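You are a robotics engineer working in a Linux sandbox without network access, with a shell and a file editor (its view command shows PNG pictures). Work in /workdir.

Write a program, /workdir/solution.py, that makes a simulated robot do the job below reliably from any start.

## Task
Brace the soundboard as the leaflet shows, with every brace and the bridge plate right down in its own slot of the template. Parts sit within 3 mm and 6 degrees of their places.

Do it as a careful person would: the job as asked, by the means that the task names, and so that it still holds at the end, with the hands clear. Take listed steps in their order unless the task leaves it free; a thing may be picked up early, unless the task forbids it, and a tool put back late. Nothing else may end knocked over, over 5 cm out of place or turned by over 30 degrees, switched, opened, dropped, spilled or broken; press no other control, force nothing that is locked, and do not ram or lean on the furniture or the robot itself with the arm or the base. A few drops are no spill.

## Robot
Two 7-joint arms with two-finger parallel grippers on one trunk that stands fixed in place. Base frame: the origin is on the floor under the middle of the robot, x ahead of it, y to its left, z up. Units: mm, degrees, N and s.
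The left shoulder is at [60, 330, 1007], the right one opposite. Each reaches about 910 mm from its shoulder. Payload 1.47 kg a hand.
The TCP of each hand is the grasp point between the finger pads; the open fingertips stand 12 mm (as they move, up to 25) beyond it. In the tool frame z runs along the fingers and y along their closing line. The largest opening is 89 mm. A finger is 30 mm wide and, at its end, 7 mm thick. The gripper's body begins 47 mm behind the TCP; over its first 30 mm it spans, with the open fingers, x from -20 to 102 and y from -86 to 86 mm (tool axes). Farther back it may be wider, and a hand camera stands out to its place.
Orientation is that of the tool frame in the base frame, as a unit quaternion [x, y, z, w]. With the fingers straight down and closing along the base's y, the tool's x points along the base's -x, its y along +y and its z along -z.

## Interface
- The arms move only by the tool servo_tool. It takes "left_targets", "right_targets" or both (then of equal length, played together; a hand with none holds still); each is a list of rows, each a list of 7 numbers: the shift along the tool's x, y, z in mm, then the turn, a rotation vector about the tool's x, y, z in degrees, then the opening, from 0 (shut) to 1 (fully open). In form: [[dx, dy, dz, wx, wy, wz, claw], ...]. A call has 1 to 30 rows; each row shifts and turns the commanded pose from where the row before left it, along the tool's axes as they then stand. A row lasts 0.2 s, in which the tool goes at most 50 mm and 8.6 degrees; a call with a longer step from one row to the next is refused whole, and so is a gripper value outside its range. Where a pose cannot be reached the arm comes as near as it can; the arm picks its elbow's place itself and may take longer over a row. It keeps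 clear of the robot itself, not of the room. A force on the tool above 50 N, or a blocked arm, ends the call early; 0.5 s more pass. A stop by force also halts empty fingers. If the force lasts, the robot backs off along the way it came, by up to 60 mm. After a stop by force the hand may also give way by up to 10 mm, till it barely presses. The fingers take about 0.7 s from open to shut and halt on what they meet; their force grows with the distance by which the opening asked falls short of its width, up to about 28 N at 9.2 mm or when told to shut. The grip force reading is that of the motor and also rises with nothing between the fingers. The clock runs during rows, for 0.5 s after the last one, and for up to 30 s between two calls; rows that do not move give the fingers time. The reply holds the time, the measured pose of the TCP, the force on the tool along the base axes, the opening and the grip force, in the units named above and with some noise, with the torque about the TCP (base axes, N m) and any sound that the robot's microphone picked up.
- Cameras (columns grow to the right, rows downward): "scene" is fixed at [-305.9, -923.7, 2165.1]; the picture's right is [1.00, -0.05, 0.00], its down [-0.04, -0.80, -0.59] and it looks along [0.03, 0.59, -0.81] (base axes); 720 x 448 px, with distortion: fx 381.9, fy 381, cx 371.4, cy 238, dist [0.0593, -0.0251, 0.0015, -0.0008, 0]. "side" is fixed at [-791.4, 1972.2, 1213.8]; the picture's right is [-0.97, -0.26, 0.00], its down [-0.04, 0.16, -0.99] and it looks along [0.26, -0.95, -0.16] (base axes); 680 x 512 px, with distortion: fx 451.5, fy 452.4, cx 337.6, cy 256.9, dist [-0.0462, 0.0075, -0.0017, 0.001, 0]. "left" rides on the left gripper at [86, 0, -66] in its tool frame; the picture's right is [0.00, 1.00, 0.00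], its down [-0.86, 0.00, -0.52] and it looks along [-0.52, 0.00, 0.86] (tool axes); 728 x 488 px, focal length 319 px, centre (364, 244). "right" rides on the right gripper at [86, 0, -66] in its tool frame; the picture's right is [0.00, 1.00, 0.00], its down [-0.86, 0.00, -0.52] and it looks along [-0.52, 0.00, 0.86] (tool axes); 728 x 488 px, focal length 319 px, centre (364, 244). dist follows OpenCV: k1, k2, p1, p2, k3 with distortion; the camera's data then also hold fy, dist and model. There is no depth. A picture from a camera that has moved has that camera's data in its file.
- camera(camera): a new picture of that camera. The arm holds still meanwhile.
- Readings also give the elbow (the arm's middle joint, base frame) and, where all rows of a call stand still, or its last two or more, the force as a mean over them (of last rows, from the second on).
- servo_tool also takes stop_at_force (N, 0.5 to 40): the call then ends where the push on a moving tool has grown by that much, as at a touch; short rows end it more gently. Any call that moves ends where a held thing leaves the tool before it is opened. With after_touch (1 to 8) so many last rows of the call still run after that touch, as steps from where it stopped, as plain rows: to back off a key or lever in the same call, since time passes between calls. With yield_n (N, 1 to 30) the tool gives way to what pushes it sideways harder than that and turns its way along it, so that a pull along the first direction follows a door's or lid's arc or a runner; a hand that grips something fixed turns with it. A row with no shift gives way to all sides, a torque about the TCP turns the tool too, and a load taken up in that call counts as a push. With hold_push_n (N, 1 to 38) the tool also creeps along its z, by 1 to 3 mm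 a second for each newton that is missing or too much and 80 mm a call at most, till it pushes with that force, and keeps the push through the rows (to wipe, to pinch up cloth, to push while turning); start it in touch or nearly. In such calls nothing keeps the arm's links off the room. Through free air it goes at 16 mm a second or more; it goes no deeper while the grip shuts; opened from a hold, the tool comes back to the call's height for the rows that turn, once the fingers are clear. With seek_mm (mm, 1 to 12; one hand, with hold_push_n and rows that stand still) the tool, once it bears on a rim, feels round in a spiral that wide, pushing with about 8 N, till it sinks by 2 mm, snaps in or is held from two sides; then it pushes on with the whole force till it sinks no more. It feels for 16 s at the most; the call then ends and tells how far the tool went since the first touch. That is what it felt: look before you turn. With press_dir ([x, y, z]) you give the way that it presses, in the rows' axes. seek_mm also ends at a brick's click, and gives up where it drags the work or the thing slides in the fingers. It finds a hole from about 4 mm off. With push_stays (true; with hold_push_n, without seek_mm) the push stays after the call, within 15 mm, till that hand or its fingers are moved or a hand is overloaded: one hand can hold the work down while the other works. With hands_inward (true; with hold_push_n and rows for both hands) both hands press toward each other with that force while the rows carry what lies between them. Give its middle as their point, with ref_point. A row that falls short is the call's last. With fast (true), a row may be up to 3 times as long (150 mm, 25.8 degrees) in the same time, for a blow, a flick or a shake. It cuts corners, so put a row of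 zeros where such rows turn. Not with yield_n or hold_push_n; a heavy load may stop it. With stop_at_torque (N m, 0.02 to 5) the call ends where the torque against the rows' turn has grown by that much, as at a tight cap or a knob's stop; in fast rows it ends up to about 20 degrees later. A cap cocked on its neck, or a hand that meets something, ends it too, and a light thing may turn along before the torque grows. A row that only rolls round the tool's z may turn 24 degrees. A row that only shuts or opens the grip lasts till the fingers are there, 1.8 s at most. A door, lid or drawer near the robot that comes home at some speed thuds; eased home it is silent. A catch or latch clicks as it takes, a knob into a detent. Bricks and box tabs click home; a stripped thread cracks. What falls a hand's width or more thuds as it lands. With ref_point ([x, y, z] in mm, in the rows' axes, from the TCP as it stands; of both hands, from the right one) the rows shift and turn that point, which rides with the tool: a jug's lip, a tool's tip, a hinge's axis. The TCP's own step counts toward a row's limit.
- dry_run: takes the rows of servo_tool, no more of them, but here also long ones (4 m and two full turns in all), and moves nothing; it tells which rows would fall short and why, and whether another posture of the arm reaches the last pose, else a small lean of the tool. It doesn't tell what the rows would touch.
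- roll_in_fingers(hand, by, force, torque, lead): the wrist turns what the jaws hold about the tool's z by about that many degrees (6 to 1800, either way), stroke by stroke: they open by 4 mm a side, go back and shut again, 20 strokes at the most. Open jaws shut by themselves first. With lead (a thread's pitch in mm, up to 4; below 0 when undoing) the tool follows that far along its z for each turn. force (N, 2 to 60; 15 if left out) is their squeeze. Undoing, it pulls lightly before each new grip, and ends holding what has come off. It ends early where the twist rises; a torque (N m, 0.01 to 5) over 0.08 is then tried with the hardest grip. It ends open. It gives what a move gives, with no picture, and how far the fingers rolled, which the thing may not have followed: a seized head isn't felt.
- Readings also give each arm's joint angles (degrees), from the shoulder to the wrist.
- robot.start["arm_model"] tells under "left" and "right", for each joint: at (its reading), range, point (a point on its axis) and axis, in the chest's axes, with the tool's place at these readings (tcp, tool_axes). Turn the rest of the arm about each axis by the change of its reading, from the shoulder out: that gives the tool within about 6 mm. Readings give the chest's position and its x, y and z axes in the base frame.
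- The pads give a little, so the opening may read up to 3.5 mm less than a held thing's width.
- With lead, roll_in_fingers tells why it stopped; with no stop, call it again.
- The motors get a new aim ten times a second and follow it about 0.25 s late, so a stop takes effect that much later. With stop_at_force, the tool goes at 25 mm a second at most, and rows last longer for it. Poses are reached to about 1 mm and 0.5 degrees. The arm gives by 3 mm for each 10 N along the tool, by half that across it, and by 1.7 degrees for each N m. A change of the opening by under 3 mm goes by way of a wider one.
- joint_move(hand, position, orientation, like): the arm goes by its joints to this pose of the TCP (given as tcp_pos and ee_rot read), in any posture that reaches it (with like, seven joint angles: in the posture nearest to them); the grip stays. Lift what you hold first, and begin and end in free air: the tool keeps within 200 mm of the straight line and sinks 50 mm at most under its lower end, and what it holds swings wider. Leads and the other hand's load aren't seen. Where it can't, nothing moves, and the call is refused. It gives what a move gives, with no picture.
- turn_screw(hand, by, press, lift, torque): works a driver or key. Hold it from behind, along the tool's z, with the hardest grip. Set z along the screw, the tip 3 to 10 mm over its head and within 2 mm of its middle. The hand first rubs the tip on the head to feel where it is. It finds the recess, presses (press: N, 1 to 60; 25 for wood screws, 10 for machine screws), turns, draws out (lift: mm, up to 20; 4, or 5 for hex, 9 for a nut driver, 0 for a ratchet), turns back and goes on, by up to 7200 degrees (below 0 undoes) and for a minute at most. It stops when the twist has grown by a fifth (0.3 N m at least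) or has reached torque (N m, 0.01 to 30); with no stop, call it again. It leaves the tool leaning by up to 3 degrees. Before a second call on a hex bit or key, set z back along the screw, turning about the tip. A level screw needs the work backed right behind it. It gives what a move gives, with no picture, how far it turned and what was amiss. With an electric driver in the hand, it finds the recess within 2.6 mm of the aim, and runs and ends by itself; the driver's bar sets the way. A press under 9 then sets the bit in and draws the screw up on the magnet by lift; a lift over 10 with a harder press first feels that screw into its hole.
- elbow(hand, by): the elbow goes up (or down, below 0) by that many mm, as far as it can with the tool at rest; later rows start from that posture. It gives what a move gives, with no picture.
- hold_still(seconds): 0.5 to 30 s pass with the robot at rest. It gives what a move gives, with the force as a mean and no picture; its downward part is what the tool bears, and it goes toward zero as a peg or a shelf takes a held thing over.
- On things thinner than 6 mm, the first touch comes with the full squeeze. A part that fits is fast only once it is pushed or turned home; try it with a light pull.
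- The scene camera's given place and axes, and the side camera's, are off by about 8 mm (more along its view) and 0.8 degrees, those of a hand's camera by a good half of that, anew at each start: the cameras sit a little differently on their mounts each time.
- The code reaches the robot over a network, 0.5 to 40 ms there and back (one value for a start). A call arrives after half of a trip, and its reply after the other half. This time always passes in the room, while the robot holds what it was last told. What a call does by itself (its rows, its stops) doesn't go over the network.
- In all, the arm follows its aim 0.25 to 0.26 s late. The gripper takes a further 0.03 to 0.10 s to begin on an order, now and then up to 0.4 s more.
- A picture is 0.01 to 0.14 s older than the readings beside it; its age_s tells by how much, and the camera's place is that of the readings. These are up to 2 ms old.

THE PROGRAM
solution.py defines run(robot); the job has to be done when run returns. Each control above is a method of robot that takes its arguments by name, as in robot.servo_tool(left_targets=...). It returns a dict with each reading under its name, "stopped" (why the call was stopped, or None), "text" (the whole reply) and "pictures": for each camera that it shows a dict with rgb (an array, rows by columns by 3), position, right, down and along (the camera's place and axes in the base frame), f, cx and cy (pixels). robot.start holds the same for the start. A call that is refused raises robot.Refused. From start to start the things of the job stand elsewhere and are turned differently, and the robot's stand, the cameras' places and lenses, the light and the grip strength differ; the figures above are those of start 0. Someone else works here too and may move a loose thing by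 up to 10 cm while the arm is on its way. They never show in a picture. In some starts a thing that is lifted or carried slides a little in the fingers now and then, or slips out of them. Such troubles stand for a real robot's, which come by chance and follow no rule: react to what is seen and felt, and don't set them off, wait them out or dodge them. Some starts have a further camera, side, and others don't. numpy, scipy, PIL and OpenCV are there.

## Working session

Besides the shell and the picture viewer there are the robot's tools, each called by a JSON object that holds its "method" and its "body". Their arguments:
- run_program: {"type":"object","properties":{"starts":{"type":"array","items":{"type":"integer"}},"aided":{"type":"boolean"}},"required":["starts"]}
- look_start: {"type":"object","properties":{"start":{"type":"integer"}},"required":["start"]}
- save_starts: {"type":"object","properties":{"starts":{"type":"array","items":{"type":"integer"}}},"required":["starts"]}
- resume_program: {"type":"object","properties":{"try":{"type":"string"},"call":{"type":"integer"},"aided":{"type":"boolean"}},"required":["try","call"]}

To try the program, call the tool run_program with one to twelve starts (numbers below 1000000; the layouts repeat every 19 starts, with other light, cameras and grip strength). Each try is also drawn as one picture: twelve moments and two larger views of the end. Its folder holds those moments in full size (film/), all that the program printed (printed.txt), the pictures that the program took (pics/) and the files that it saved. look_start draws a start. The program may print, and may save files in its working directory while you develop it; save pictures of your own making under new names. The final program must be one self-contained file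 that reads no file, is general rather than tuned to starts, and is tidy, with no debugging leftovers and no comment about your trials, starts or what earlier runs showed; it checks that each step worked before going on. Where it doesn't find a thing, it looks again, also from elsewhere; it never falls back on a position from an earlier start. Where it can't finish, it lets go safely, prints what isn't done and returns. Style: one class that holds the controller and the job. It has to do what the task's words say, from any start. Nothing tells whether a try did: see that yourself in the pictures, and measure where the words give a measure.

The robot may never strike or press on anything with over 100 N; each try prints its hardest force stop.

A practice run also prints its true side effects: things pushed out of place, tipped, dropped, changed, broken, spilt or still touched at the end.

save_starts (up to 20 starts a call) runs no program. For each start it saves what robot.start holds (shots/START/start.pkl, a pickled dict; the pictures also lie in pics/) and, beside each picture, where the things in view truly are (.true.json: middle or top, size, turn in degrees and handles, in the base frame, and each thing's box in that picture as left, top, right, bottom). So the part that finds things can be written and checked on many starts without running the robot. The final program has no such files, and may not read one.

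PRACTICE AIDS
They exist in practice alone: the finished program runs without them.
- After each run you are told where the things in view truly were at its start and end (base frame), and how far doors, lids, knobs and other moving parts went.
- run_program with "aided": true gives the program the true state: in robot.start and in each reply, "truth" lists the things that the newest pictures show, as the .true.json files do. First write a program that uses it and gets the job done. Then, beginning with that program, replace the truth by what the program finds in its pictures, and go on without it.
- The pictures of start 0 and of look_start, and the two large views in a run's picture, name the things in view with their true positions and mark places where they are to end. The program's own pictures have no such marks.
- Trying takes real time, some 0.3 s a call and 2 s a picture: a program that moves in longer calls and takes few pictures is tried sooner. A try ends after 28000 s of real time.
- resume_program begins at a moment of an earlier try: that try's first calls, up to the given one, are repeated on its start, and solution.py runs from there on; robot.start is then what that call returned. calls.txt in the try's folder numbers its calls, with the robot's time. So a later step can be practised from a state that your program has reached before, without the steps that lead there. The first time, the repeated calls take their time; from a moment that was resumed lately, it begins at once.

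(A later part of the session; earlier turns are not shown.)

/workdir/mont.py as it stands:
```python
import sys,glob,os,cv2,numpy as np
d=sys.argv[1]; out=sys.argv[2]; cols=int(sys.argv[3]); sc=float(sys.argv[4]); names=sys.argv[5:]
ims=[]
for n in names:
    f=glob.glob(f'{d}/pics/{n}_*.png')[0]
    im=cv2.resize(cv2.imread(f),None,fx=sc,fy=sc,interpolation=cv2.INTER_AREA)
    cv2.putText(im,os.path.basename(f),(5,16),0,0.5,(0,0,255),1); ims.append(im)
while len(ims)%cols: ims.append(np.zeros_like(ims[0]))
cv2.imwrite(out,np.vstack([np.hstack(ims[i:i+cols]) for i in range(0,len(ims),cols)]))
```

View /workdir/v/a3004.png

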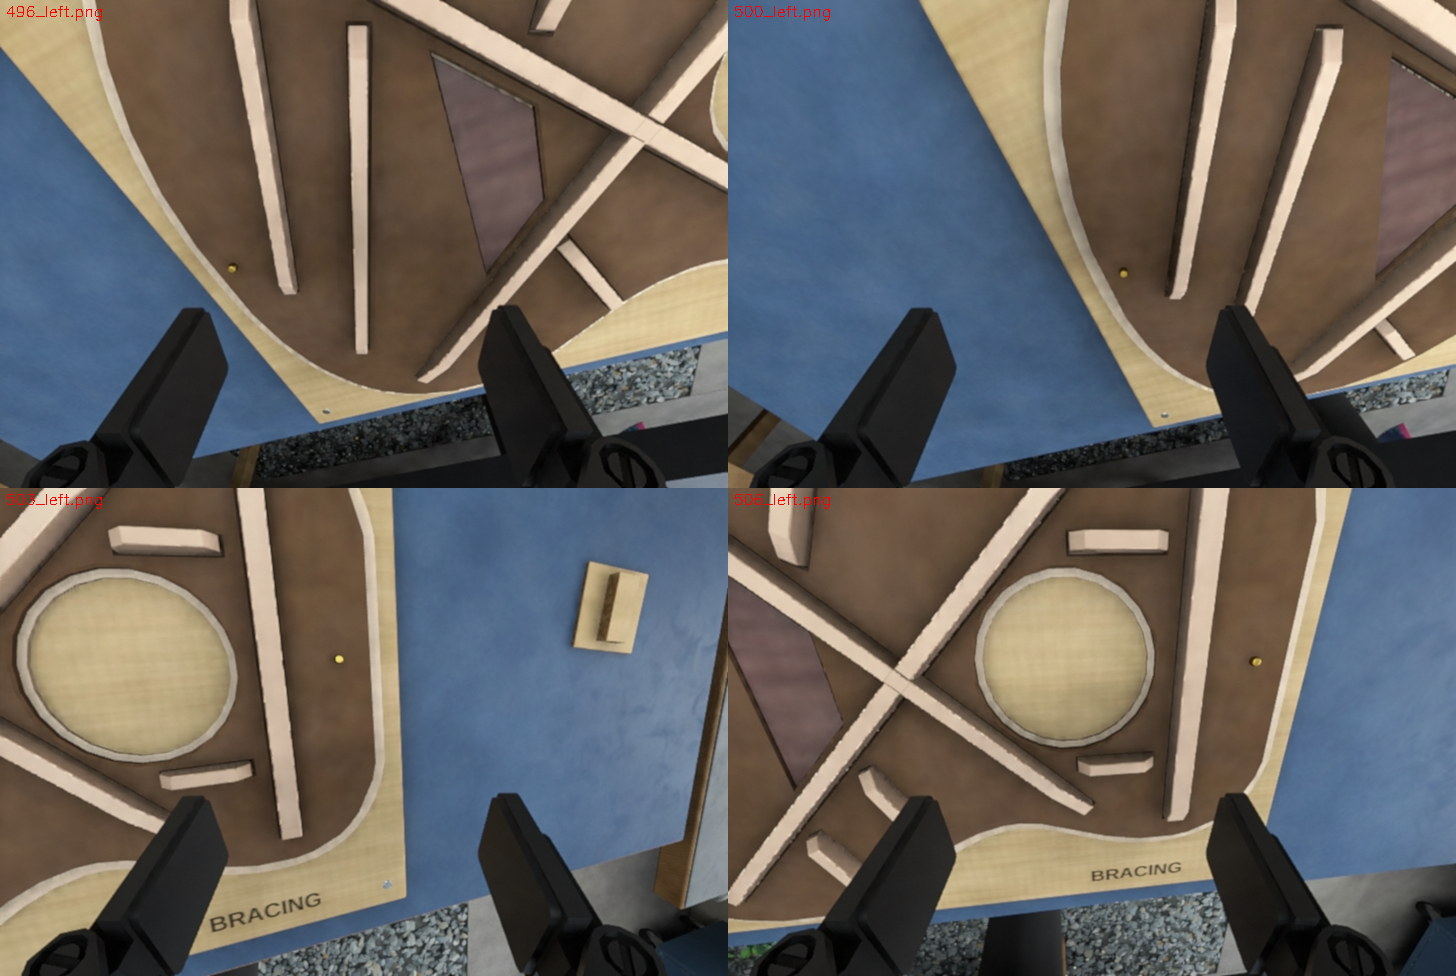

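View /workdir/v/b3004.png

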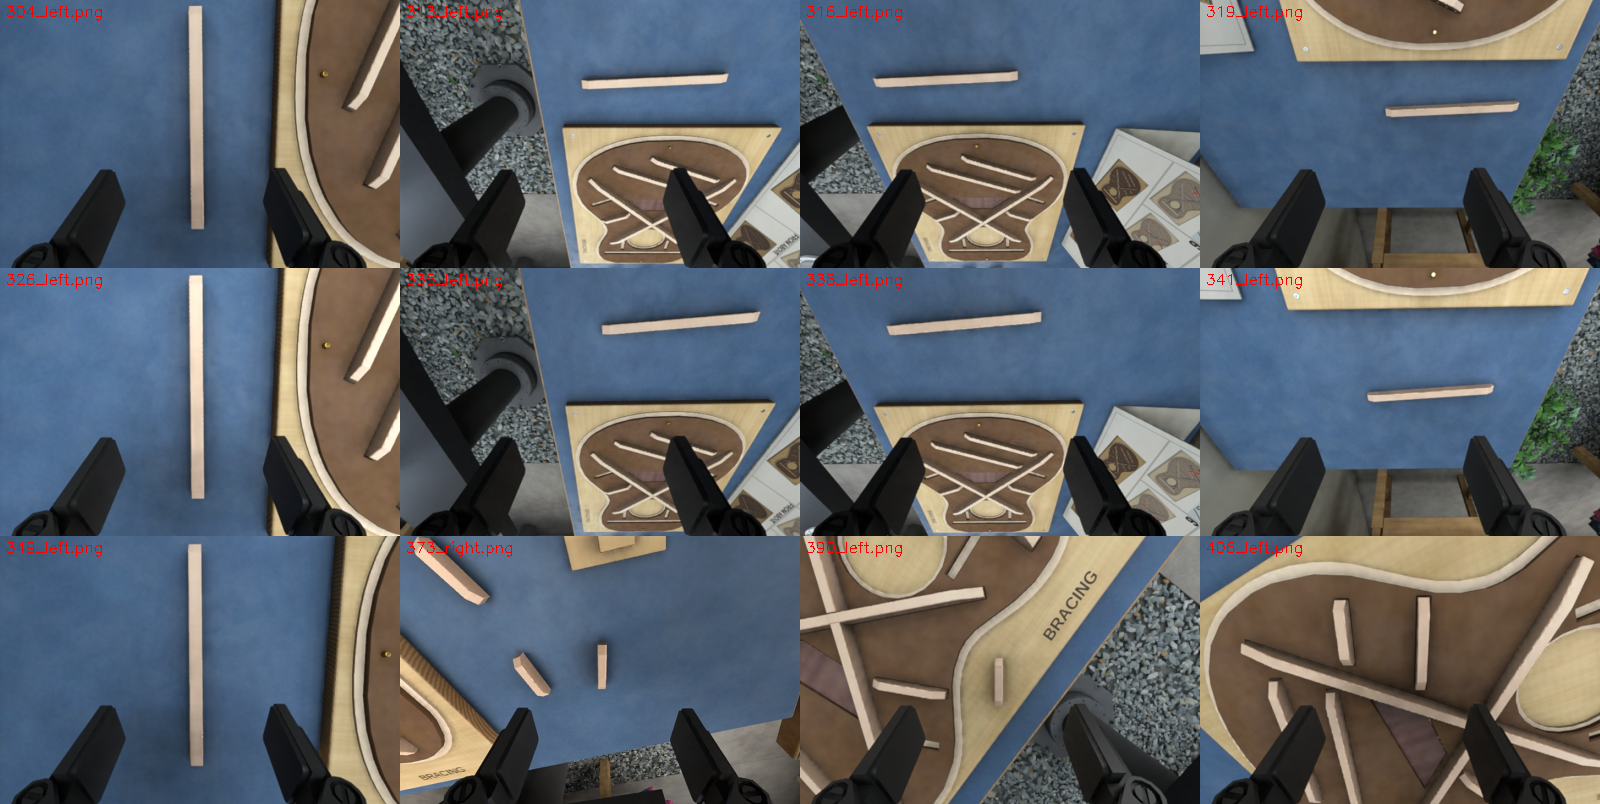

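```bash
cd /workdir; python3 mont.py runs/035_start3004 v/c3004.png 2 1 483 486 489 492; python3 mont.py runs/035_start3007 v/c3007.png 2 1 421 424 433 436; python3 mont.py runs/035_start3007 v/d3007.png 4 0.55 261 271 274 278 281 285 303 306;  python3 mont.py runs/035_start3000 v/d3000.png 4 0.55 081 093 096 100 103 108 124 127; python3 mont.py runs/035_start3003 v/d3003.png 4 0.55 330 337 340 343 347 351 367 370; python3 mont.py runs/035_start3005 v/d3005.png 4 0.55 240 249 252 255 258 263 292 295; python3 mont.py runs/035_start3011 v/d3011.png 4 0.55 080 090 093 097 100 105 138 141; python3 -c "
import cv2,numpy as np
cv2.imwrite('v/dall1.png',np.vstack([cv2.imread(f'v/d{s}.png') for s in (3000,3003)]))
cv2.imwrite('v/dall2.png',np.vstack([cv2.imread(f'v/d{s}.png') for s in (3005,3007,3011)]))"
```

```text
(no output)
```

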